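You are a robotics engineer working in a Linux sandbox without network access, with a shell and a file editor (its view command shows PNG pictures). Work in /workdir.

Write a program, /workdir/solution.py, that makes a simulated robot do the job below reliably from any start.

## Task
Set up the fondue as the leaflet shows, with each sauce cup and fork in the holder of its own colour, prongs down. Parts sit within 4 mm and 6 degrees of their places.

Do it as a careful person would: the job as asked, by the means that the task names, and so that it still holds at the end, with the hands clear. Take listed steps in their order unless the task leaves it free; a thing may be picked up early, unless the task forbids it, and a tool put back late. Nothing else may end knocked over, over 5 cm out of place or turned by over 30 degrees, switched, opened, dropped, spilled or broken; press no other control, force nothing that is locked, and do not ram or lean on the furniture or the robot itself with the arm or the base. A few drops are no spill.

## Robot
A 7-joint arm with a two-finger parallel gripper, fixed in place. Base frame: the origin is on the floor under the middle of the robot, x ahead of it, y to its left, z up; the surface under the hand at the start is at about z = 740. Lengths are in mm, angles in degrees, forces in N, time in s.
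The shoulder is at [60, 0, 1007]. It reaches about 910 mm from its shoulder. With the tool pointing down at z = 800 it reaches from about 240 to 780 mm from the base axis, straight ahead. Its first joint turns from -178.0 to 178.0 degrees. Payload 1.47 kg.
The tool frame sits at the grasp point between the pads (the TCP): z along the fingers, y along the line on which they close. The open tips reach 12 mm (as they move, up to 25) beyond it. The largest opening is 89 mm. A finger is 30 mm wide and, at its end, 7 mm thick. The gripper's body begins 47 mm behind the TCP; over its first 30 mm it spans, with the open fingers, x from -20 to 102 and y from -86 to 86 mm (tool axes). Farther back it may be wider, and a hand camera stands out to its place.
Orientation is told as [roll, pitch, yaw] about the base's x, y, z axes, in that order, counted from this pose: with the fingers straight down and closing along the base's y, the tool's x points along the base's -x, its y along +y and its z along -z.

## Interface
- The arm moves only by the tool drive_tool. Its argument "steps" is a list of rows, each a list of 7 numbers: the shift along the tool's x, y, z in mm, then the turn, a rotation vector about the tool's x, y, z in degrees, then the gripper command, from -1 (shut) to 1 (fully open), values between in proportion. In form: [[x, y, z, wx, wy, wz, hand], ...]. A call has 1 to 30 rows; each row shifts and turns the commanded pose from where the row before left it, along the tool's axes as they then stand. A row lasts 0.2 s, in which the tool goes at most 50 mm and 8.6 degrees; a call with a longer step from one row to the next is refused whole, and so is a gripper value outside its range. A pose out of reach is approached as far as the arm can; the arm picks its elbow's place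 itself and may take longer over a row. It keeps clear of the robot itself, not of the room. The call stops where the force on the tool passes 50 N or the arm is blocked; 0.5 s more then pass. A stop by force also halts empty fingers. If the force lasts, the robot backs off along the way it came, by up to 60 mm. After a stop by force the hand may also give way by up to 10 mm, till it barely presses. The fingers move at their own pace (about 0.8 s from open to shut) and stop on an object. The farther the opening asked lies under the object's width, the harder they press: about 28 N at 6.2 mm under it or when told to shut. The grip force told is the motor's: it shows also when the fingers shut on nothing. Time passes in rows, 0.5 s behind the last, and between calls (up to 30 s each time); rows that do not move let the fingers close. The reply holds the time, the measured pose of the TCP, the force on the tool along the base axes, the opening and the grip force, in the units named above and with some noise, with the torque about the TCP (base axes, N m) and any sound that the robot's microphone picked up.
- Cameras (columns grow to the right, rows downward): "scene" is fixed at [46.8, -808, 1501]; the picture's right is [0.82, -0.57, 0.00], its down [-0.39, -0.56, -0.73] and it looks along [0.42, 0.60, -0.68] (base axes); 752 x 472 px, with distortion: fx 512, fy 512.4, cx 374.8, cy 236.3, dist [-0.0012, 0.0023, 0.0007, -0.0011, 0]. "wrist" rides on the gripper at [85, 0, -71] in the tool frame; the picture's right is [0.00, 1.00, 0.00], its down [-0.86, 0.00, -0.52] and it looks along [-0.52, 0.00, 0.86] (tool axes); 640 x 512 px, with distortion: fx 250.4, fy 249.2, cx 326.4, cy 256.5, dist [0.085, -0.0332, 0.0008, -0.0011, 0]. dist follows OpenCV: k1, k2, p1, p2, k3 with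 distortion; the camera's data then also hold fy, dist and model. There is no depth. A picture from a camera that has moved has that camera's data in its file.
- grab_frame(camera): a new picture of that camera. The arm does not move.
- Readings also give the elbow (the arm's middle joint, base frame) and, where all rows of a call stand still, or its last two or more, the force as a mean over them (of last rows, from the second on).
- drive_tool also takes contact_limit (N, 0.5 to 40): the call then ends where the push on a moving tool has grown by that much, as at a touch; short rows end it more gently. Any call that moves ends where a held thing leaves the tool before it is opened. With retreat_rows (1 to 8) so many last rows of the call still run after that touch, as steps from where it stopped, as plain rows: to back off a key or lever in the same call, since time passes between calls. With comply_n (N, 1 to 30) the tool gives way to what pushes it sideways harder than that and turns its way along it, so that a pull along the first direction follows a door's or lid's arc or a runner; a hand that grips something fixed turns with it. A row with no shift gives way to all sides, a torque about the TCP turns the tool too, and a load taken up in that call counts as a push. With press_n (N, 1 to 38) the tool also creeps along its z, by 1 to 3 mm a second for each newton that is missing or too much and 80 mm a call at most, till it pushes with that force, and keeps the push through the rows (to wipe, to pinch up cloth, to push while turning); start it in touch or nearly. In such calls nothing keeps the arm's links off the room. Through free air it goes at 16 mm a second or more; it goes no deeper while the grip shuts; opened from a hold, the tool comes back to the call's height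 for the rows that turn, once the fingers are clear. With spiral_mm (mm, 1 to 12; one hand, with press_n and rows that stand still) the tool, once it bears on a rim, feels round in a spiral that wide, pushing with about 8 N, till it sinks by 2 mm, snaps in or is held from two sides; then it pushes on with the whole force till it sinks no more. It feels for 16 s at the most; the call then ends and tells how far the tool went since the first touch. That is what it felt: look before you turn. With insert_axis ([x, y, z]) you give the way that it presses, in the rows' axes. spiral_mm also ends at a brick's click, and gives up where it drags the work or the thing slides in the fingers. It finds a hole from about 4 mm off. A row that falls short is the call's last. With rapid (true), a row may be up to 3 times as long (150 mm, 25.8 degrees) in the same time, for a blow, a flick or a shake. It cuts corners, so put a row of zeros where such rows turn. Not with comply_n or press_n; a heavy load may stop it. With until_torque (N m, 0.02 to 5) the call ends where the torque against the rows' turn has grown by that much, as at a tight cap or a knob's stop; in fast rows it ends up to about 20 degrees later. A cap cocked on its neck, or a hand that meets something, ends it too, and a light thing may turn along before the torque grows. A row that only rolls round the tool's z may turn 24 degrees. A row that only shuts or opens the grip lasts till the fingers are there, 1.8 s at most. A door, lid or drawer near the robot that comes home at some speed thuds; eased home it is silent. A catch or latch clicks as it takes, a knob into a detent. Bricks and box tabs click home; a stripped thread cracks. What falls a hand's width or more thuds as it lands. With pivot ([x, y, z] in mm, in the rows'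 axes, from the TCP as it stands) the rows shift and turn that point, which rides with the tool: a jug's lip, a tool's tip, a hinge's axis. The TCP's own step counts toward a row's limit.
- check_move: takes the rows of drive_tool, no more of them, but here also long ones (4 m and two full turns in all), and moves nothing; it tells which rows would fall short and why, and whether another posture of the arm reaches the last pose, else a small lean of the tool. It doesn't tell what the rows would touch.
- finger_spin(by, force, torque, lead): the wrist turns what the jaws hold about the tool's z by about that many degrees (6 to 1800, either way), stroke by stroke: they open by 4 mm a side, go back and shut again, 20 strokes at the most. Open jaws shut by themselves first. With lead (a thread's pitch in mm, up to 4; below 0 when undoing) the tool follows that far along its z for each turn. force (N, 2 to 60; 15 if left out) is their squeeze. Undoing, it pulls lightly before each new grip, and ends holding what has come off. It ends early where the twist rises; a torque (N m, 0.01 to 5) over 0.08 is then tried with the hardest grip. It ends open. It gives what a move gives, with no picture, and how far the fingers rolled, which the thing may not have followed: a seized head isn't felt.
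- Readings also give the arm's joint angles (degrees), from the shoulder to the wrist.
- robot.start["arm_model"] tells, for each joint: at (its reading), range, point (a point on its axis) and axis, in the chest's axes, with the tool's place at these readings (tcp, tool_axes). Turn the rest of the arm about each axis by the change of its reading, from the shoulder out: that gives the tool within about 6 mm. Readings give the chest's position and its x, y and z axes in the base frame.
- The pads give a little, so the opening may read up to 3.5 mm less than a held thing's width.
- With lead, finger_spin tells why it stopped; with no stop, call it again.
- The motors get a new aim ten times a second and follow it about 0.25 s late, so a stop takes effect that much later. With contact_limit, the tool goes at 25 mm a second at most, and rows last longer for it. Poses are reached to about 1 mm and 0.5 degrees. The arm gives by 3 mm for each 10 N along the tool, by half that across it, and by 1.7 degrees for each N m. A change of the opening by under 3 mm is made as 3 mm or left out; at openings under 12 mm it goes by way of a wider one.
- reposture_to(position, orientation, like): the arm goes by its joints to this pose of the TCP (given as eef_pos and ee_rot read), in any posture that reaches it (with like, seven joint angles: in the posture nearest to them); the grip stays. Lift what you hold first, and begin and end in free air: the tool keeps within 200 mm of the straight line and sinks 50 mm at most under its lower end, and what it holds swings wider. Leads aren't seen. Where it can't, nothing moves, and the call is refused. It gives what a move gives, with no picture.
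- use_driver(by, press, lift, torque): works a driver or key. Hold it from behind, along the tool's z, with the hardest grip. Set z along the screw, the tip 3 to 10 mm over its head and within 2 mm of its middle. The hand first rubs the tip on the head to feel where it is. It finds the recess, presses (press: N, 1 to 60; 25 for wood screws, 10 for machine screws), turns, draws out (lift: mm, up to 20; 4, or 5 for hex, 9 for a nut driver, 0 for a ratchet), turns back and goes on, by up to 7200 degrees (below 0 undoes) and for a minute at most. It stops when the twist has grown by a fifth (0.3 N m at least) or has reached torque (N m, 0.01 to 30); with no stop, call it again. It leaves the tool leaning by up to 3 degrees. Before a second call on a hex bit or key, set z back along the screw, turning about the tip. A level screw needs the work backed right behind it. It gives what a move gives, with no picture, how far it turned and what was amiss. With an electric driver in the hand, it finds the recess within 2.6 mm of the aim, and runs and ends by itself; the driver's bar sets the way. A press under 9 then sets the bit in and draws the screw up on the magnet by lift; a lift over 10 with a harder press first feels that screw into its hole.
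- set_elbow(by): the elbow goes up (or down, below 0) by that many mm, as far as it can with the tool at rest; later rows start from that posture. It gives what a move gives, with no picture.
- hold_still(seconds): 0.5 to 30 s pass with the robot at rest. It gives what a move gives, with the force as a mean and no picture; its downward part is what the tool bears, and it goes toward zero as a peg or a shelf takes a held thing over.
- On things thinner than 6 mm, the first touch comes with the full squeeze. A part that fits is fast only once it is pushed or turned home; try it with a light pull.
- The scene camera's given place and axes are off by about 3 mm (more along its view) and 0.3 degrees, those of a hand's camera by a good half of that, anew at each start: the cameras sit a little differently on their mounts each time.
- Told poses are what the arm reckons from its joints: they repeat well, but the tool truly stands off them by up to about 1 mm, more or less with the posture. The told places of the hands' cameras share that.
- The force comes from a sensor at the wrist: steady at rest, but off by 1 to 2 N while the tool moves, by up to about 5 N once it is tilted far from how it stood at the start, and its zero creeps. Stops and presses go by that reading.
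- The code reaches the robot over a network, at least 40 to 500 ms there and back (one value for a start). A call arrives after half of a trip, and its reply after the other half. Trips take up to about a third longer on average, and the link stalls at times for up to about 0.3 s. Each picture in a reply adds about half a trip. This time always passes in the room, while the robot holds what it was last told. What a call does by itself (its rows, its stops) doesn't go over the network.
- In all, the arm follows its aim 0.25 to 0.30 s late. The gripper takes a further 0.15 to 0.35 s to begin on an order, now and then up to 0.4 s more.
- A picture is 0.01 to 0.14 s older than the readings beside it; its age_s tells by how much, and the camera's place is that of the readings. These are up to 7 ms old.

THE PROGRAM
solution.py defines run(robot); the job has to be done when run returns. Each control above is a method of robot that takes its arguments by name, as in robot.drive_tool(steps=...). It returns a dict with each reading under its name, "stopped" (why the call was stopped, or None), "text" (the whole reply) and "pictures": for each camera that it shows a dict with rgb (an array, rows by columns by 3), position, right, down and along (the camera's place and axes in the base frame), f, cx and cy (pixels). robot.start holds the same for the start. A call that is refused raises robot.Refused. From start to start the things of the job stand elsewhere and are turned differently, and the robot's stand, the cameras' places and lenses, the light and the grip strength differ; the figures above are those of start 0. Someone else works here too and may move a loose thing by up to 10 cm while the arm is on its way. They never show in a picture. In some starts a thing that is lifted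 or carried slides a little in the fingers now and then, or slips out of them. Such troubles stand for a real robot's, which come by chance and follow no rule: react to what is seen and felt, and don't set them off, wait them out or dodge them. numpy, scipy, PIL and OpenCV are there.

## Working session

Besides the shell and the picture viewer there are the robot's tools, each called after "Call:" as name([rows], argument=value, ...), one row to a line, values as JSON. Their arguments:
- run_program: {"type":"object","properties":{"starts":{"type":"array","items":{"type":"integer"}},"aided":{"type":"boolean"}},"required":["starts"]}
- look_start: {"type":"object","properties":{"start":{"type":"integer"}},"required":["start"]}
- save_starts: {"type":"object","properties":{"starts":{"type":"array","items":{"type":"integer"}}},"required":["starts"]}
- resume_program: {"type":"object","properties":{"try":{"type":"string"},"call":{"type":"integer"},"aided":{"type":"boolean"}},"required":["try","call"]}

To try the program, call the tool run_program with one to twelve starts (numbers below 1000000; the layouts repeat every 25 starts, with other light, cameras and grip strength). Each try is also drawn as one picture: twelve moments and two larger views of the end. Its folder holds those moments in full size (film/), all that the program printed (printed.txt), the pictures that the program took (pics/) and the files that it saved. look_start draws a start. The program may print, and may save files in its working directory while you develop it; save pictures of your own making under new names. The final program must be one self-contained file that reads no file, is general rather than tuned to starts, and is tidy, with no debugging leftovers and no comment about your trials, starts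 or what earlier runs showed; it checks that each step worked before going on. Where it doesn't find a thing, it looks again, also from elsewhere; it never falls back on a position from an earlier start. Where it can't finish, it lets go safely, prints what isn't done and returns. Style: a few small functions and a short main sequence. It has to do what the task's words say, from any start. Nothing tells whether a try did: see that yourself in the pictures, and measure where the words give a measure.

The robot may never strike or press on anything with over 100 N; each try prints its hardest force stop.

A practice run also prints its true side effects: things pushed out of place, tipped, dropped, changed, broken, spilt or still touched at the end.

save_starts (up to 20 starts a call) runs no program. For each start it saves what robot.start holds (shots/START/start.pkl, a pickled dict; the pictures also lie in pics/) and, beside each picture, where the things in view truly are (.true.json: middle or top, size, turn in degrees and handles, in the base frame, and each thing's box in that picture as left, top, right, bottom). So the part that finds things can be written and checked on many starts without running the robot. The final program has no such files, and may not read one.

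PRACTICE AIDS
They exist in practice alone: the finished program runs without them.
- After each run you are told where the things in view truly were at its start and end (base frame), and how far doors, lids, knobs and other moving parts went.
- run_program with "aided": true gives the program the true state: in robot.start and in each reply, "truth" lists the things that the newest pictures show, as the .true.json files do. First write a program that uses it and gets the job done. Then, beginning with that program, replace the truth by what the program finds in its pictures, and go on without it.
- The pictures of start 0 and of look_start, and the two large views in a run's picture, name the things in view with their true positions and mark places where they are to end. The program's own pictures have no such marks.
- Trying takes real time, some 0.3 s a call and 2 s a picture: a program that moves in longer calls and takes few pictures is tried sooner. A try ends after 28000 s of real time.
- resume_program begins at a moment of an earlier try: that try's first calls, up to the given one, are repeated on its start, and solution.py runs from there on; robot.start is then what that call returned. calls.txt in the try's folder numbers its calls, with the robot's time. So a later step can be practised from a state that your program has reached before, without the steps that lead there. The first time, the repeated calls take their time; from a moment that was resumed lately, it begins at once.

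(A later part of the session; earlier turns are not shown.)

```bash
cd /workdir && cat src/a_base.py src/b_shapes.py src/c_arm.py
```

```text
"""Sets up the fondue as its leaflet shows. Lengths are in mm, angles in degrees, poses are 4x4."""
from contextlib import suppress
from dataclasses import dataclass
from itertools import islice, product
from operator import itemgetter

import cv2
import numpy as np
from scipy.spatial import KDTree
from scipy.spatial.transform import Rotation

TABLE = 740.0
first, last = itemgetter(0), itemgetter(-1)


class Trouble(Exception):
    """A step did not go as planned."""


# ---------------------------------------------------------------- geometry

def shift(x=0.0, y=0.0, z=0.0):
    pose = np.eye(4)
    pose[:3, 3] = x, y, z
    return pose


def turn(x=0.0, y=0.0, z=0.0):
    pose = np.eye(4)
    pose[:3, :3] = cv2.Rodrigues(np.radians([x, y, z], dtype=float))[0]
    return pose


def inv(pose):
    return np.linalg.inv(pose)


def put(pose, points):
    """Points given in a frame, as they lie when that frame has this pose (or each of several)."""
    moved = np.asarray(points, float) @ np.swapaxes(pose[..., :3, :3], -1, -2)
    return moved + (pose[:3, 3] if pose.ndim == 2 else pose[:, None, :3, 3])


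def unit(vectors):
    return vectors / np.maximum(np.linalg.norm(vectors, axis=-1, keepdims=True), 1e-9)


def rotvec(pose):
    return Rotation.from_matrix(pose[:3, :3]).as_rotvec(degrees=True)


def polar(radius, angle):
    return radius * np.cos(np.radians(angle)), radius * np.sin(np.radians(angle))


def bearing(vector):
    return np.degrees(np.arctan2(vector[1], vector[0]))


def wrap(angle, period=360):
    return (angle + period / 2) % period - period / 2


def gap(a, b):
    return np.linalg.norm(a[:3, 3] - b[:3, 3])


def lean(pose):
    return np.degrees(np.arccos(np.clip(pose[..., 2, 2], -1, 1)))


def circle(z, radius, at=(0, 0), count=24):
    x, y = polar(radius, np.arange(count) * 360 / count)
    return np.c_[x + at[0], y + at[1], np.full(count, z)]


def lattice(xs, ys, zs):
    return np.stack(np.meshgrid(xs, ys, zs, indexing="ij"), -1).reshape(-1, 3).astype(float)


DOWN = turn(y=180)


# ---------------------------------------------------------------- what things look like

# hue and its tolerance, least and most saturation, least and most brightness (1 is the picture's median)
COLOURS = {"blue": (222, 30, 0.25, 2, 0.1, 9), "green": (120, 50, 0.2, 2, 0.1, 9), "red": (1, 10, 0.4, 2, 0.1, 9),
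           "orange": (15, 9, 0.35, 2, 0.4, 9), "yellow": (42, 10, 0.6, 2, 0.2, 9), "brass": (39, 13, 0.58, 2, 0.2, 9),
           "stone": (0, 999, -1, 0.27, 0.25, 9), "steel": (0, 999, -1, 0.27, 0.25, 9), "white": (0, 999, -1, 0.24, 0.7, 9),
           "iron": (0, 999, -1, 0.68, -1, 0.65), "slim iron": (0, 999, -1, 0.68, -1, 0.75), "gel": (200, 18.5, 0.15, 2, 0.3, 9)}


class Shape:
    """Edges, colours and bulk of a thing in its own frame, whose z points up from the middle of its foot."""

    def __init__(self, doubles=(), most_lean=180):
        self.edges, self.walls, self.bulk, self.coats = np.zeros((0, 12)), np.zeros((0, 6)), np.zeros((0, 3)), []
        self.doubles = doubles  # poses in which it looks nearly the same
        self.most_lean = most_lean  # it does not come to rest leaning by more

    def rims(self, z, *radii, at=(0, 0), up=1, out=0):
        """Adds circular edges between a face that looks up (1) or down (-1) and a wall that looks out (1) or in (-1)."""
        for radius in radii:
            points = circle(z, radius, at, int(12 + radius / 2))
            outward = unit(points - [*at, z])
            faces = np.c_[np.tile([0, 0, up], (len(points), 1)), 0.4 * out * outward]
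            self.edges = np.r_[self.edges, np.c_[points, np.cross([0, 0, 1], outward), faces]]
        return self

    def turned(self, *profile, at=(0, 0)):
        """Adds a round wall through the given (z, radius) pairs."""
        for (z0, r0), (z1, r1) in zip(profile, profile[1:]):
            count = int(np.hypot(z1 - z0, r1 - r0) / 6) + 2
            for z, radius in np.linspace((z0, r0), (z1, r1), count):
                self.solid(circle(z, radius, at, int(radius) + 2))
            for z, radius in np.linspace((z0, r0), (z1, r1), count + 2)[1:-1]:
                self.walls = np.r_[self.walls, [[*at, z, radius, (r1 - r0) / (z1 - z0), side] for side in (-1, 1)]]
        return self

    def border(self, *corners):
        for a, b in zip(np.array(corners), np.array(corners[1:])):
            points = np.linspace(a, b, int(np.sqrt(np.linalg.norm(b - a))) + 2)[1:-1]
            self.edges = np.r_[self.edges, np.c_[points, np.tile([*unit(b - a), 0, 0, 1, 0, 0, -1], (len(points), 1))]]
        return self

    def solid(self, points):
        self.bulk = np.r_[self.bulk, points]
        return self

    def coat(self, colour, inside, outside, weight=1.0, up=0):
        """Adds points that show the colour (with up, only from above), and points around them that do not."""
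        self.coats.append((colour, np.vstack(inside), np.vstack(outside), up, weight))
        return self

    def middle(self):
        return np.array([0, 0, self.bulk[:, 2].max() / 2])

    def resting(self, tilt, spin=0):
        """The pose in which it touches a level surface at height zero, tilted so, with its middle over the origin."""
        pose = turn(y=-tilt) @ turn(z=spin) @ shift(*-self.middle())
        return shift(z=-put(pose, self.bulk)[:, 2].min()) @ pose

    def rests(self):
        """How it may come to rest: upright, on its side or upside down."""
        side = min(map(self.resting, range(86, 99, 2)), key=lambda pose: put(pose, self.middle())[2])
        return [pose for pose in (np.eye(4), side, self.resting(180)) if lean(pose) <= self.most_lean]

    def outline(self, eyes):
        """For each eye: points and directions of the edges and silhouettes, and which of them face it."""
        sight = unit(eyes[:, None] - self.edges[:, :3])
        facing = np.maximum(*(np.einsum("ijk,jk->ij", sight, face) for face in np.hsplit(self.edges[:, 6:], 2))) > 0.06
        x, y, z, radius, slope, side = self.walls.T
        ahead, aside, height = eyes[:, :1] - x, eyes[:, 1:2] - y, eyes[:, 2:] - z
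        cosine = (radius + slope * height) / np.hypot(ahead, aside)
        angle = np.arctan2(aside, ahead) + side * np.arccos(np.clip(cosine, -1, 1))
        c, s = np.cos(angle), np.sin(angle)
        walls = np.stack(np.broadcast_arrays(x + radius * c, y + radius * s, z, slope * c, slope * s, 1), -1)
        lines = np.concatenate([np.tile(self.edges[:, :6], (len(eyes), 1, 1)), walls], 1)
        return lines[..., :3], lines[..., 3:], np.c_[facing, abs(cosine) < 0.9]


def end_for_end(length):
    return shift(z=length) @ turn(x=180)


SLAB_TOP = 18
SOCKETS = [polar(65, angle) for angle in (0, 120, 240)]
HOLDERS = {"yellow": polar(111, -135), "blue": polar(111, 45), "red": polar(111, 135), "green": polar(111, -45)}
TUBES = {"blue": polar(126, 15), "yellow": polar(126, -100), "red": polar(126, 100), "green": polar(126, -15)}


def slab_shape():
    shape = Shape().rims(16, 144.6).rims(18.5, 30, 33.1).solid(circle(14, 143, count=120))
    for at in SOCKETS:
        shape.turned((18, 10), (39, 10), at=at).rims(39, 6.1, 10, at=at)
    for colour, at in HOLDERS.items():
        shape.solid(circle(21, 26, at)).rims(22.5, 23.3, 28, at=at)
        shape.coat(colour, [circle(22, 25.5, at, 8)], [circle(18, 14, at, 6)])
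    for colour, at in TUBES.items():
        shape.turned((18, 8.3), (87, 8.3), at=at).rims(86.7, 4.8, 8.3, at=at)
        shape.coat(colour, [lattice([at[0]], [at[1]], range(25, 90, 15))], [circle(18, 24, at, 3)])
    return shape.coat("stone", [circle(18, 85, count=9)], [circle(0, 165, count=12)])


def burner_shape():
    shape = Shape().turned((1, 29), (17, 29)).rims(17.4, 29.1, out=1).rims(16.6, 22.8).rims(0.6, 28.9, up=-1, out=1)
    return shape.coat("steel", [circle(15, 26, count=12), circle(6, 12, count=6)], [circle(z, 45, count=7) for z in (-4, 22)])


def tin_shape():
    shape = Shape([end_for_end(32)]).turned((0, 21.9), (31, 21.9)).solid(circle(33, 16)).solid(circle(33, 8))
    shape.rims(0.6, 21.7, up=-1, out=1).rims(30.9, 21.8, out=1).rims(32.9, 19.15)
    shape.coat("blue", [circle(32, 15, count=9), circle(5, 17, count=9)], [circle(z, 41, count=7) for z in (-6, 38)])
    return shape.coat("gel", [circle(33, 14, count=9)], [circle(38, 41, count=7)], up=1)


def crown_shape():
    shape = Shape([end_for_end(17)]).turned((0, 27), (13, 27)).solid(circle(17, 22)).solid(circle(17, 14))
    shape.rims(0.7, 26.9, up=-1, out=1).rims(17, 24.95).rims(17, 10.7, out=-1).rims(0, 23.3, up=-1)
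    around = [circle(-6, 45, count=7), circle(23, 45, count=7), circle(21, 4, count=2)]
    return shape.coat("brass", [circle(14, 22, count=9), circle(4, 24, count=7)], around)


def cup_shape(colour):
    shape = Shape().turned((8, 25), (35, 27.7)).rims(35.6, 27.9, out=1).rims(35.6, 24.7).rims(4.7, 24, up=-1, out=1)
    shape.rims(0.3, 22, up=-1, out=-1).solid(circle(0, 22))
    return shape.coat(colour, [circle(33, 24, count=12), circle(8, 18, count=6)], [circle(z, 47, count=7) for z in (-6, 42)])


def leg_shape():
    shape = Shape([end_for_end(105)], most_lean=130).turned((0, 5.7), (91, 5.7)).turned((94, 3.7), (103, 3.7))
    shape.turned((1, 5.7), (12, 5.7)).turned((95, 3.7), (104, 3.7)).rims(105, 2.3, out=1).rims(0.4, 5.8, up=-1, out=1)
    return shape.coat("slim iron", [lattice([0], [0], range(20, 101, 10))], [lattice([-11, 11], [-11, 11], [30, 60, 90, 120])])


def ring_shape():
    shape = Shape([turn(z=angle) for angle in range(-60, 60, 2) if abs(angle) > 4], most_lean=95).turned((1, 55.8), (15, 55.8))
    shape.solid(circle(15, 48, count=48)).rims(15.6, 47.1, 55.75).rims(1.4, 55.9, up=-1, out=1).rims(0.8, 47.2, up=-1, out=-1)
    for at in SOCKETS:
        shape.turned((1, 11.5), (15, 11.5), at=at).rims(15, 5.1, 11.5, at=at)
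    between_eyes = put(turn(z=60), circle(8, 71, count=3))
    shape.coat("iron", [circle(8, 51.5, count=18)], [circle(8, 33, count=9), put(turn(z=20), between_eyes), between_eyes])
    return shape.coat("iron", [circle(12, 71, count=3)], [between_eyes])


def pot_shape():
    shape = Shape([turn(z=angle) for angle in range(-90, 90, 2) if abs(angle) > 4]).turned((12, 60), (73, 61))
    shape.solid(circle(0, 46, count=48)).rims(74, 61.9, out=1).rims(74, 57.7).rims(11, 60, up=-1, out=1)
    for side in (-1, 1):
        shape.border((64 * side, -15.3, 63), (85.5 * side, -15.3, 63), (85.5 * side, 15.3, 63), (64 * side, 15.3, 63))
        shape.solid(lattice(np.arange(66, 87, 6.5) * side, range(-15, 16, 6), [54, 63]))
    shape.coat("orange", [circle(72, 60, count=18)], [circle(74, 45, count=9), circle(40, 100, count=9)])
    return shape.coat("orange", [lattice([-80, -68, 68, 80], [-10, 10], [63])], [lattice([-80, 80], [-24, 24], [63])])


def guard_shape():
    shape = Shape().turned((6.7, 64), (20, 27.5), (31, 27.5)).solid(circle(0, 55, count=48))
    shape.rims(6.7, 64.05, out=1).rims(31.1, 24.95)
    return shape.coat("steel", [circle(9, 57, count=12), circle(17, 38, count=6)], [circle(5, 76, count=12)])


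def fork_shape(colour):
    shape = Shape([end_for_end(356)], most_lean=130).solid(lattice([0], [0], range(0, 35, 4)))
    shape.turned((35, 1.8), (133, 1.8)).turned((138, 5.9), (215, 5.9)).turned((195, 5.9), (217, 5.9))
    shape.rims(220, 4.4, out=1).rims(138.5, 5.9, up=-1, out=1).rims(135, 4, up=-1, out=1)
    shape.coat(colour, [lattice([0], [0], range(139, 218, 6))],
               [lattice([0], [-14, 0, 14], [126, 229]), lattice([0], [-14, 14], [150, 177, 204])])
    return shape.coat("stone", [lattice([0], [0], range(40, 130, 9))], [lattice([0], [0], range(230, 320, 9))], 0.25)


def leaflet_shape():
    tilted = shift(z=4) @ turn(y=-60)
    shape = Shape().border(*put(tilted, [(300, -210, 0), (0, -210, 0), (0, 210, 0), (300, 210, 0), (300, -210, 0)]))
    shape.solid(put(tilted, lattice(range(0, 301, 10), range(-210, 211, 10), [0])))
    inside = [lattice([6], range(-180, 181, 40), [0]), lattice(range(10, 200, 40), [-203, 203], [0])]
    outside = [lattice([-14], range(-180, 181, 40), [0]), lattice(range(0, 30, 10), [-225, 225], [0])]
    return shape.coat("white", [put(tilted, np.vstack(inside))], [put(tilted, np.vstack(outside))])


def bowl_shape():
    shape = Shape().turned((0, 25), (34, 37.5)).rims(34, 37.5).solid(lattice(*[range(-18, 19, 6)] * 2, [50]))
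    return shape.coat("white", [circle(30, 11, count=9)], [circle(34, 35, count=9), circle(10, 60, count=9)])

# ---------------------------------------------------------------- the arm

class Chain:
    """Kinematics of the arm."""

    def __init__(self, start):
        model, chest = start["arm_model"], np.array(start["chest position"])
        self.zero = np.array(model["at"])
        self.low, self.high = np.array(model["range"]).T + [[8, 8, 8, 33, 8, 8, 15], [-8, -8, -8, -6, -8, -8, -15]]
        self.points, self.axes = np.array(model["point"]) + chest, unit(np.array(model["axis"]))
        self.tool = shift(*(chest + model["tcp"]))
        self.tool[:3, :3] = Rotation.from_matrix(np.array(model["tool_axes"]).T).as_matrix()
        self.wrist = put(inv(self.tool), self.points[5])

    def forward(self, joints):
        """The tool's pose, and a point and the direction of each joint's axis."""
        turns = Rotation.from_rotvec(self.axes * (joints - self.zero)[:, None], degrees=True).as_matrix()
        pose, points, axes = np.eye(4), np.zeros((7, 3)), np.zeros((7, 3))
        for i, (matrix, point) in enumerate(zip(turns, self.points)):
            points[i], axes[i] = put(pose, point), pose[:3, :3] @ self.axes[i]
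            pose[:3, 3] += pose[:3, :3] @ (point - matrix @ point)
            pose[:3, :3] = pose[:3, :3] @ matrix
        return pose @ self.tool, points, axes

    def solve(self, goal, joints, upright=0.0):
        """Joint angles near the given ones that reach the goal well inside their ranges, or None."""
        low, high = np.minimum(self.low, joints - 1), np.maximum(self.high, joints + 1)
        for step in range(30):
            pose, points, axes = self.forward(joints)
            error = np.r_[goal[:3, 3] - pose[:3, 3], 300 * np.radians(rotvec(goal @ inv(pose)))]
            if np.linalg.norm(error) < 1 and (abs(upright * joints[2]) < 2 or step > 20):
                return joints
            jacobian = np.r_[np.cross(axes, pose[:3, 3] - points).T, 300 * axes.T]
            inverse = jacobian.T @ np.linalg.inv(jacobian @ jacobian.T + 25 * np.eye(6))
            pull = np.radians([0, 0, -upright * joints[2] * (step < 20), 0, 0, 0, 0])
            change = np.degrees(inverse @ (error - jacobian @ pull) + pull)
            joints = np.clip(joints + change * 25 / max(25, abs(change).max()), low, high)
        return None

    def posture(self, goal):
        """Joint angles that reach the goal with the elbow up, or None."""
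        azimuth = bearing(goal[:3, 3] - self.points[0])
        roll = np.clip(wrap(azimuth - bearing(goal[:3, 1]) - 90), -160, 160)
        return self.solve(goal, np.array([azimuth, 15, 0, 100, 0, 65, roll]), 0.7)


def blend(a, b, share):
    pose = turn(*(share * rotvec(b @ inv(a)))) @ a
    pose[:3, 3] = a[:3, 3] + share * (b[:3, 3] - a[:3, 3])
    return pose


def between(a, b, step=40.0, angle=7.5):
    """Poses on the straight way from a to b."""
    count = int(np.ceil(max(1, gap(a, b) / step, np.linalg.norm(rotvec(b @ inv(a))) / angle)))
    return [blend(a, b, (index + 1) / count) for index in range(count)]


class Arm:
    """Drives the tool through poses in the base frame and keeps the latest readings."""

    def __init__(self, robot):
        self.robot, self.chain, self.grip = robot, Chain(robot.start), 1.0
        self.read(robot.start)
        self.aim = self.pose

    def read(self, reply):
        self.pose = shift(*reply["eef_pos"])
        self.pose[:3, :3] = Rotation.from_euler("xyz", reply["ee_rot"], degrees=True).as_matrix() @ DOWN[:3, :3]
        self.joints, self.opening = np.array(reply["joint angles"]), reply["opening"]
        self.stopped = reply["stopped"]
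        log("   read", reply["time_s"], self.pose[:3, 3], reply["ft_force"], self.opening, self.joints.round(), (self.stopped or "")[:70], SOUND(reply))  # DBG

    def follow(self, poses, **options):
        """Runs through the poses, one row each; tells whether the tool got to the last one."""
        for done in range(0, len(poses), 30):
            rows = []
            for pose in poses[done:done + 30]:
                step, self.aim = inv(self.aim) @ pose, pose
                rows.append([*map(float, step[:3, 3]), *map(float, rotvec(step)), self.grip])
            self.read(self.robot.drive_tool(steps=rows, **options))
            log("   off", len(rows), (self.pose - self.aim)[:3, 3], rotvec(self.pose @ inv(self.aim)))  # DBG
            if self.stopped or gap(self.aim, self.pose) > 6:
                self.aim = self.pose
                return False
        self.aim = blend(self.aim, self.pose, 0.6)
        return True

    def slide(self, goal, step=30.0, **options):
        return self.follow(between(self.aim, goal, step), **options)

    def lift(self, height):
        return height == 0 or self.slide(shift(z=height) @ self.aim, 12.0 if height < 60 else 25.0)

    def swing(self, goal):
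        """Goes by the joints to the goal, into the posture with the elbow up; tells whether there was such a way."""
        angles = Rotation.from_matrix(goal[:3, :3] @ DOWN[:3, :3]).as_euler("xyz", degrees=True)
        like = self.chain.posture(goal)
        try:
            self.read(self.robot.reposture_to(position=goal[:3, 3].tolist(), orientation=angles.tolist(), like=like.tolist()))
        except self.robot.Refused:
            log("NOTE refused", self.joints)  # DBG
            return False
        self.aim = goal if gap(goal, self.pose) < 3 else self.pose
        return True

    def raise_elbow(self):
        """Brings the elbow back up if it has drifted to the side."""
        if abs(self.joints[2]) > 30:
            with suppress(self.robot.Refused):
                self.read(self.robot.set_elbow(by=300))
            log("  elbow", self.joints.round())  # DBG

    def wait(self, seconds):
        self.read(self.robot.hold_still(seconds=seconds))

    def set_opening(self, width):
        self.grip = float(np.clip(width / 44.5 - 1, -1, 1))
        self.read(self.robot.drive_tool(steps=[[0, 0, 0, 0, 0, 0, self.grip]]))
```

```bash
cd /workdir && cat src/e_bench.py src/f_plan.py src/dbg.py
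```

```text
# ---------------------------------------------------------------- the things on the table

CROSS_PLAY = (2.5, 0.5, 1.5, 0.1, 4, 0.1)  # of a rod that is held across


@dataclass(eq=False)
class Thing:
    name: str
    shape: Shape
    seat: np.ndarray = None  # where it belongs, in the slab's frame
    depth: float = 0  # it is in its seat when it stops less than this above it
    width: float = 0  # between the fingers
    grips: list = ()  # tool poses in its own frame, the best first
    rescue: list = ()  # more of them, for when it has fallen
    period: int = 15  # it is the same after a turn by this much
    play: tuple = (2.5, 0.7, 3.5, 1.5, 3, 1.5)  # how it may shift and turn in the fingers
    rest: np.ndarray = None  # how it is laid out, if not upright on the table
    mount: np.ndarray = None  # bulk of what it is laid out in
    tippy: bool = False  # it leans in its seat unless it is let go just right
    tolerance: float = 3.8  # how far its middle may show off its place
    berth: np.ndarray = None  # its mount, where it was found
    pose: np.ndarray = None
    spare: float = 22  # how much wider than the thing the fingers open
    tried: tuple = ()  # tool poses by which it was to be taken
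    done: bool = False  # it was in its seat when last seen

    def middle(self):
        return put(self.pose, self.shape.middle())


def grips(width, low, pitches=(0, 20, 35, -20, 45, -35), sides=(0,), turns=(0,)):
    """Tool poses whose finger tips come down to the height low, about the axis or on a wall to its side."""
    poses = []
    for pitch, angle, side in product(pitches, turns, sides):
        slant = np.sin(np.radians(pitch))
        tips = turn(z=angle + 180 * (side < 0)) @ shift(-9 * (slant if side else np.sign(slant)), side, low + 15 * abs(slant))
        poses.append(tips @ turn(y=pitch) @ shift(z=finger_reach(width)) @ DOWN)
    return poses


def cross_grips(heights, pitches, depths):
    """Tool poses across a rod at the given heights, with the fingers' corners reaching past its axis by the depths."""
    return [shift(np.sign(pitch) * (15 * abs(np.cos(np.radians(pitch))) - depth), 0, height) @ turn(y=pitch)
            @ shift(z=finger_reach(12)) @ DOWN for height, depth, pitch in product(heights, depths, pitches)]


def round_part(name, shape, seat, depth, width, low):
    """A part that is taken across its width, also when it lies on its side or upside down."""
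    rescue = [inv(rest) @ grip for rest in shape.rests()[1:]
              for grip in grips(width, max(put(rest, shape.middle())[2] - 14, 3), (60, 50, -35, 35, 0), turns=(0, 180))]
    return Thing(name, shape, seat, depth, width, grips(width, low), rescue)


def fondue_parts():
    """The parts in the leaflet's order."""
    block, across = lattice(range(-25, 26, 5), np.linspace(-22, 22, 10), [17]), range(-15, 16, 5)
    rack = np.r_[lattice([7], across, [194, 199, 204]), lattice([4], across, [50, 55, 60]),
                 lattice([-13.6], across, range(15, 206, 5))]
    leg_rescue = cross_grips((74, 55, 88, 30, 10), (60, 75, 45, 90, -60, -45, -90, 115, -115), (8, 4.5, 2.5, 0.6))
    fork_rescue = cross_grips((157, 180, 200, 143), (75, 90, 60, 105, -75, -90), (11, 4.5, 2.5))
    return [
        round_part("burner cup", burner_shape(), shift(z=18), 1.6, 57.6, 5.5),
        round_part("fuel tin", tin_shape(), shift(z=22), 2.4, 43.5, 17),
        round_part("burner crown", crown_shape(), shift(z=40.5), 2.5, 53.6, 3.5),
        *(round_part(f"{colour} sauce cup", cup_shape(colour), shift(*at, 18), 1.8, 55.2, 16) for colour, at in HOLDERS.items()),
        *(Thing("iron leg", leg_shape(), shift(*at, 18), 8, 12, grips(12, 64), leg_rescue, play=(0.7, 0.3, 3, 0.2, 0.3, 0.2),
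                rest=shift(z=6), mount=block) for at in SOCKETS),
        Thing("pot ring", ring_shape(), shift(z=109.7), 2.5, 10.4, grips(10, 2.5, (0, 10, -10), (50, -50), (90, 70, 110)),
              grips(10, 2.5, (0, 25, -25, 40, -40), (50, -50), (90, 60, 120)), period=120),
        Thing("fondue pot", pot_shape(), shift(z=120) @ turn(z=90), 1.8, 6.7,
              grips(7, 44, (0, 15, -15, 30), (58.5, -58.5), (0, 25, -25, 45, -45)),
              grips(7, 55, (0, 25, -25, 45, -45), (58.5, -58.5), (0, 30, -30, 60, -60, 90)), period=180),
        Thing("splash guard", guard_shape(), shift(z=188.7), 1.8, 55.2, grips(55, 20.5), tolerance=2.6),
        *(Thing(f"{colour} fondue fork", fork_shape(colour), shift(*at, 18), 8, 11.5, cross_grips([157], (75, 90), [11]),
                fork_rescue, play=CROSS_PLAY, rest=shift(z=22) @ turn(y=-90), mount=rack, tippy=True) for colour, at in TUBES.items())]


class Ground:
    """Height map of the table and of what stands on it."""

    def __init__(self, points):
        self.heights = {0: np.full((1100, 1100), TABLE, np.float32)}
        np.maximum.at(self.heights[0], self.cells(points), points[:, 2])

    @staticmethod
    def cells(points):
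        return tuple(np.moveaxis(points[..., :2] / 2 + 550, -1, 0).astype(int).clip(0, 1099))

    def rise(self, points, margin):
        """How far the points have to go up to clear everything within the margin around them."""
        if margin not in self.heights:
            disc = cv2.getStructuringElement(cv2.MORPH_ELLIPSE, (margin + 1, margin + 1))
            self.heights[margin] = cv2.dilate(self.heights[0], disc)
        return (self.heights[margin][self.cells(points)] - points[..., 2]).max(-1)


class Bench:
    """The robot, and what it knows of the table."""

    def __init__(self, robot):
        self.robot, self.arm = robot, Arm(robot)
        self.optics = Optics(robot.start, self.arm.pose)
        self.slab, self.parts = Thing("slab", slab_shape()), fondue_parts()
        self.others = [Thing("leaflet", leaflet_shape()), Thing("bowl", bowl_shape())]
        self.base = np.vstack([circle(1050, radius, self.arm.chain.points[0], 90) for radius in range(10, 110, 10)])
        self.held = self.grip = None

    def known(self, without=None):
        things = [self.slab, *self.others, *self.parts]
        return [thing for thing in things if thing.pose is not None and thing is not without]

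    def bulk(self, without=None):
        return np.vstack([np.zeros((0, 3)), *(put(thing.pose, thing.shape.bulk) for thing in self.known(without))])

    def obstacles(self, without=None):
        points = [self.base, self.bulk(without), *(part.berth for part in self.parts if part.berth is not None)]
        if self.slab.pose is not None:
            points += [put(self.slab.pose, circle(SLAB_TOP, radius, count=150)) for radius in range(0, 144, 6)]
        return np.vstack(points)

    def ground(self, without=None):
        return Ground(self.obstacles(without))

    def look(self):
        reply = self.robot.grab_frame(camera="wrist")
        TRUTH(reply)  # DBG
        return View(reply["pictures"]["wrist"], self.optics, self.arm.opening)


# ---------------------------------------------------------------- planning

CLEARANCE = 22
BALL = np.vstack([circle(55 * np.sin(angle), 55 * np.cos(angle), count=12) for angle in (-1.1, -0.4, 0.4, 1.1)])
BENDS = [(0, 0), *product((-150, -90, -40, 40, 90, 150), (0,)), *product((-70, 0, 70), (-60, 60))]
TIMINGS = ((0, 1), (0, 0.4), (0.3, 0.7), (0.65, 1))


def balls(middles):
    return (np.array(middles)[:, None] + BALL).reshape(-1, 3)


def hand_points(opening, spacing=9):
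    half = np.vstack([lattice(*(np.linspace(a, b, int((b - a) / spacing) + 2) for a, b in box)) for box in hand_boxes(opening)])
    return np.r_[half, half * [1, -1, 1], balls(lattice([0], [0], [-190, -220, -250]))]


def forearm_clear(chain, ground, joints):
    tool, pivots, _ = chain.forward(joints)
    spine = np.r_[np.linspace(pivots[3], pivots[5], 14), np.linspace(pivots[5], put(tool, [0, 0, -250]), 4)]
    return ground.rise(balls(spine), 14) < 0


def turns(bench, ground, part, pose, grip, period=None):
    """Yields a cost and a pose for each way to turn the part that leaves room and reach for this grip, roomy ones first."""
    chain, hand, options = bench.arm.chain, hand_points(part.width + part.spare), []
    for angle in range(0, 360, period or part.period):
        turned = pose @ turn(z=angle)
        tool = turned @ grip
        crowded = [ground.rise(put(tool, hand), margin) > 0 for margin in (min(4, part.spare // 2), 8, 14, 24)]
        if not crowded[0]:
            twist = abs(wrap(bearing(tool[:3, 1]) - bearing(tool[:3, 3]) + 90))
            folded = max(0, 300 - np.linalg.norm(put(tool, chain.wrist) - chain.points[0])) / 80
            options.append((np.dot(crowded, [0, 2, 1, 0.3]) + (twist / 150) ** 2 + (1 + tool[2, 2]) * 3 + folded, turned))
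    for cost, turned in sorted(options, key=first):
        joints = chain.posture(turned @ grip)
        if joints is not None and forearm_clear(chain, ground, joints):
            for lift, more in ((250, 0), (170, 0.2), (130, 0.6), (70, 1.5)):
                if chain.solve(shift(z=lift) @ turned @ grip, joints) is not None:
                    yield cost + more, turned
                    break


def laid_down(part, grip):
    """How the part can be put on a level surface with this grip: as near to upright as the hand allows. Rods are laid flat."""
    hand, across = put(grip, hand_points(part.width + part.spare, 22)), part.mount is not None and abs(grip[2, 2]) < 0.75
    poses = [part.shape.resting(tilt, -bearing(-grip[:3, 2])) for tilt in ([90] if across else [0, 18, 35, 65, 90, 180])]
    return next((pose for pose in poses if put(pose, hand)[:, 2].min() > 1), poses[-1])


def choose_grip(bench, part):
    """The untried grip that best suits both the part as it stands and its seat, or else the part alone, or None."""
    ground, best = bench.ground(without=part), (np.inf,)
    ranked = [*((min(0.4 * rank, 1.5), grip) for rank, grip in enumerate(part.grips)),
              *((6 + rank / 40, grip) for rank, grip in enumerate(part.rescue))]

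    def best_turn(pose, grip, otherwise):
        options = ((cost, turned) for cost, turned in turns(bench, ground, part, pose, grip)
                   if not any(np.allclose(turned @ grip, tool, atol=[[0.15, 0.15, 0.15, 6]]) for tool in part.tried))
        return min(islice(options, 3), key=first, default=(otherwise, None))

    for (part.spare, tight), (cost, grip) in product(((22, 0), (10, 4), (5, 9)), ranked):
        taking, turned = best_turn(part.pose, grip, np.inf) if cost + tight < best[0] else (np.inf, None)
        if cost + tight + taking < best[0]:
            placing = best_turn(bench.slab.pose @ part.seat, grip, 20 + lean(laid_down(part, grip)) / 9)[0]
            best = min(best, (cost + tight + taking + placing, turned, part.spare, grip), key=first)
    if best[0] == np.inf:
        return None
    _, part.pose, part.spare, grip = best
    log("  plan", part.name, best[0], [i for i, g in enumerate([*part.grips, *part.rescue]) if g is grip] + [part.spare] * (part.spare < 22))  # DBG
    part.tried += (part.pose @ grip,)
    return grip


def shoves(bench, part):
    """Yields a cost, and the tool's first and last pose, for each free way to push the part with shut fingers."""
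    ground, hand, bulk = bench.ground(without=part), hand_points(0), put(part.pose, part.shape.bulk)
    stances = [*product((0, 180), (0, 7, -7)), *product((90, 270), (0, 14, -14))]
    for angle, (spin, aside), height, length in product(range(0, 360, 90), stances, (2.5, 10), (30, 60, 100)):
        frame = shift(*part.middle()[:2], bulk[:, 2].min()) @ turn(z=bearing(part.pose[:3, 2]) + angle)
        points, way = put(inv(frame), bulk), np.array([frame @ shift(x) for x in np.linspace(0, length, 11)])
        tools = way @ shift(points[:, 0].min() - (16 if spin % 180 else 23), aside, height + finger_reach(0)) @ turn(z=spin) @ DOWN
        sunk, crowded = (np.mean(ground.rise(put(way, points)[:, :, None], margin) > 2, 1) for margin in (0, 30))
        if ground.rise(put(tools, hand), 4).max() < 0 and sunk.max() < sunk[0] + 0.03:
            astray = abs(put(inv(bench.slab.pose), way[-1, :3, 3])[0]) / 600
            yield crowded[-1] + astray + length / 1000 + abs(aside) / 100 + 0.2 * (angle % 180 > 0), tools[0], tools[-1]


def outfit(bench):
    """Points of the hand and of what it holds, in the tool's frame."""
    hand = hand_points(bench.arm.opening, 22)
    return hand if bench.held is None else np.r_[hand, put(inv(bench.grip), bench.held.shape.bulk[::2])]


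def above(bench, ground, tool):
    """The tool pose, raised till the hand and its load are clear of everything."""
    return shift(z=max(0, ground.rise(put(tool, outfit(bench)), 16) + CLEARANCE)) @ tool


def polar_form(pose):
    """Radius and azimuth of a tool pose, its heading from that azimuth, its roll and its pitch."""
    heading, roll, pitch = Rotation.from_matrix(pose[:3, :3] @ DOWN[:3, :3]).as_euler("ZXY", degrees=True)
    azimuth = bearing(pose[:3, 3])
    return np.array([np.hypot(*pose[:2, 3]), azimuth, (heading - azimuth) % 360, roll, pitch])


def curves(start, goal, step):
    """Yields ways of the tool from start to goal at height zero: bent to either side, and turning early, late or all along."""
    begin, change = polar_form(start), polar_form(goal) - polar_form(start)
    across, time = unit(np.cross([0, 0, 1], (goal - start)[:3, 3]))[:2], np.linspace(0, 1, 400)
    timings = [TIMINGS if abs(angle) > 20 else TIMINGS[:1] for angle in change[[2, 4]]]
    for (bow, wave), turning, tipping in product(BENDS, *timings):
        shares = [np.interp(time, timing, (0, 1)) for timing in ((0, 1), (0, 1), turning, tipping, tipping)]
        radius, azimuth, heading, roll, pitch = begin[:, None] + change[:, None] * shares
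        places = np.c_[polar(radius, azimuth)] + np.outer(bow * np.sin(np.pi * time) + wave * np.sin(2 * np.pi * time), across)
        angles = np.c_[azimuth + heading, roll, pitch]
        effort = np.r_[0, np.cumsum(np.linalg.norm(np.diff(np.c_[places / step, angles / 6], axis=0), axis=1))]
        rows = np.r_[np.searchsorted(effort, np.linspace(0, effort[-1], int(effort[-1]) + 2)[:-1]), -1]
        poses = np.tile(np.eye(4), (len(rows), 1, 1))
        poses[:, :2, 3] = places[rows]
        poses[:, :3, :3] = Rotation.from_euler("ZXY", angles[rows], degrees=True).as_matrix() @ DOWN[:3, :3]
        yield poses


def reaches(arm, ground, poses):
    """Whether the arm can follow the poses smoothly, with its forearm clear."""
    joints = arm.joints
    for pose in poses:
        before, joints = joints, arm.chain.solve(pose, joints)
        if joints is None or abs(joints - before).max() > 25 or not forearm_clear(arm.chain, ground, joints):
            return False
    log("  predict", joints.round())  # DBG
    return True


def route(bench, ground, tool):
    """Poses that take the hand to just above the tool pose, or None. A load is kept low and away from the table's edge."""
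    start, goal, points, ways = bench.arm.aim, above(bench, ground, tool), outfit(bench), []
    step = 30 if bench.held is None else 20
    for poses in curves(start, goal, step):
        heights, rows = ground.rise(put(poses, points), 16) + CLEARANCE, np.arange(len(poses))
        if bench.held is None:
            ramps = [end[2, 3] + np.linalg.norm(poses[:, :2, 3] - end[:2, 3], axis=1) for end in (start, goal)]
            heights = np.max([heights, np.linspace(start[2, 3], goal[2, 3], len(poses)), np.min(ramps, 0).clip(0, TABLE + 130)], 0)
        poses[:, 2, 3] = (heights - step * np.maximum(abs(rows - rows[:, None]) - 1, 0)).max(1)
        risky = bench.held is not None and put(inv(bench.slab.pose), poses[:, :3, 3])[:, 0] < -140
        ways.append((np.sum((poses[:, 2, 3] - TABLE) / 30 + 8 * risky), poses))
    for _, poses in sorted(ways, key=first)[:60]:
        way = [*between(start, poses[0], 0.7 * step), *poses, *between(poses[-1], goal, 0.7 * step)]
        if reaches(bench.arm, ground, [*way, *between(goal, tool)]):
            log("  route", len(way), "top", poses[:, 2, 3].max(), goal[:3, 3], polar_form(goal))  # DBG
            return way
    return None


def unwind(bench):
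    """Brings the arm into its easy posture, high over the table."""
    arm = bench.arm
    log("NOTE unwind", arm.joints)  # DBG
    arm.lift(max(0, 1100 - arm.aim[2, 3]))
    home = turn(z=bearing(arm.aim[:3, 3])) @ shift(450, 0, 1130) @ turn(z=180) @ DOWN
    if not arm.swing(home):
        arm.slide(home)
        arm.swing(home)


def travel(bench, *tools):
    """Takes the hand to just above the first of the tool poses to which there is a free way; gives its index."""
    ground = bench.ground(without=bench.held)
    bench.arm.raise_elbow()
    twisted = int(bench.held is None and abs(bench.arm.joints[2]) > 80)
    for unwound in (False, True)[twisted:]:
        if unwound:
            rise_clear(bench)
            unwind(bench)
        for index, tool in enumerate(tools):
            way = route(bench, ground, tool)
            if way is not None:
                if not bench.arm.follow(way):
                    raise Trouble("the arm was stopped on its way")
                return index
    raise Trouble("there is no free way for the arm")


def rise_clear(bench):
    bench.arm.lift(above(bench, bench.ground(without=bench.held), bench.arm.aim)[2, 3] - bench.arm.aim[2, 3])
np.set_printoptions(precision=1, suppress=True, linewidth=200)
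_LOG = open("log.txt", "w")
_TRUTH = []
_N = [0]
_LAST = {}
_CUR = ["-", "-"]
def log(*a):
    if a[0] == "PART": _CUR[:] = a[1], _CUR[0]
    print(*[round(float(x), 2) if isinstance(x, (float, np.floating)) else x for x in a], file=_LOG, flush=True)
def SOUND(reply):
    _LAST["time"] = reply["time_s"]
    if _LAST["time"] > LIMIT: raise SystemExit("too long")
    return " ".join(l for l in reply.get("text", "").split("\n") if "sound" in l.lower() or "thud" in l)[:80]
def TRUTH(reply):
    _N[0] += 1
    _TRUTH[:] = reply.get("truth", [])
    log("  look", _N[0])
    if _CUR[0].endswith(("fork", "guard")): log("  stand", _LAST["time"], *[(t["name"][:3], *t["centre"][:2], t["tilt"]) for t in _TRUTH if t["name"] in ("fondue pot", "splash guard") or "fork" in t["name"] and t["centre"][2] > 850])
    for t in _TRUTH:
        if "leg" in t["name"]: continue
        old = _LAST.get(t["name"])
        if old is not None and np.linalg.norm(np.subtract(old, t["centre"])) > 2.5 and _CUR[0] not in t["name"] and _CUR[1] not in t["name"]: log("NOTE moved", t["name"], old, t["centre"])
        _LAST[t["name"]] = t["centre"]
def _true(thing, c):
    T = [t for t in _TRUTH if thing.name in t["name"]]
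    return min(T, key=lambda t: np.linalg.norm(c - t["centre"])) if T else None
def _centre(thing, pose):
    h = {"slab": 88, "burner cup": 17.6, "fuel tin": 32.5, "burner crown": 17, "iron leg": 105, "pot ring": 16, "fondue pot": 74, "splash guard": 32}.get(thing.name, 220 if "fork" in thing.name else 36)
    return put(pose, [0, 0, h / 2])
def _off(thing, pose):
    c = _centre(thing, pose); t = _true(thing, c)
    if t is None: return None, None
    e = np.array(t["centre"], float)
    if "ring" in thing.name: e[:2] -= polar(10.5, t["yaw"] + 90)
    return c - e, t
def ERR(thing, pose):
    d, t = _off(thing, pose)
    return "" if t is None else f"err {d} tilt {lean(pose):.1f}/{t['tilt']}"
def SEATERR(bench, part):
    d, t = _off(part, bench.slab.pose @ part.seat)
    return "" if t is None else f"{-d} tilt {t['tilt']} yaw {wrap(t['yaw'] - bearing(bench.slab.pose[:3, 0])):.0f}"
def DUMP(bench, thing, views, middle, reach):
    import pickle
    with open("finds.pkl", "ab") as f:
        pickle.dump(dict(looks=[v.number for v in views], part=bench.parts.index(thing), middle=middle, reach=reach, truth=list(_TRUTH), joints=bench.arm.joints,
                         poses=[(t.pose, t.berth) for t in [bench.slab, *bench.others, *bench.parts]], error=bench.optics.error, balance=bench.optics.balance), f)
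def DRAW(view, thing, pose):
    import pickle
    with open("fits.pkl", "ab") as f:
        pickle.dump((_N[0], thing.name, pose, view.optics.error, view.optics.balance, view.told), f)
def FINISH(bench):
    if not _TRUTH: return
    bench.arm.wait(20); seen = []
    for station in ((10, 200, 370, 270, 80), (-40, 0, 440, 180, 18)):
        look_from(bench, bench.slab.pose, *station); seen += _TRUTH
    _TRUTH[:] = seen
    for part in bench.parts: log("END", part.name, SEATERR(bench, part))
LIMIT = 2400
```

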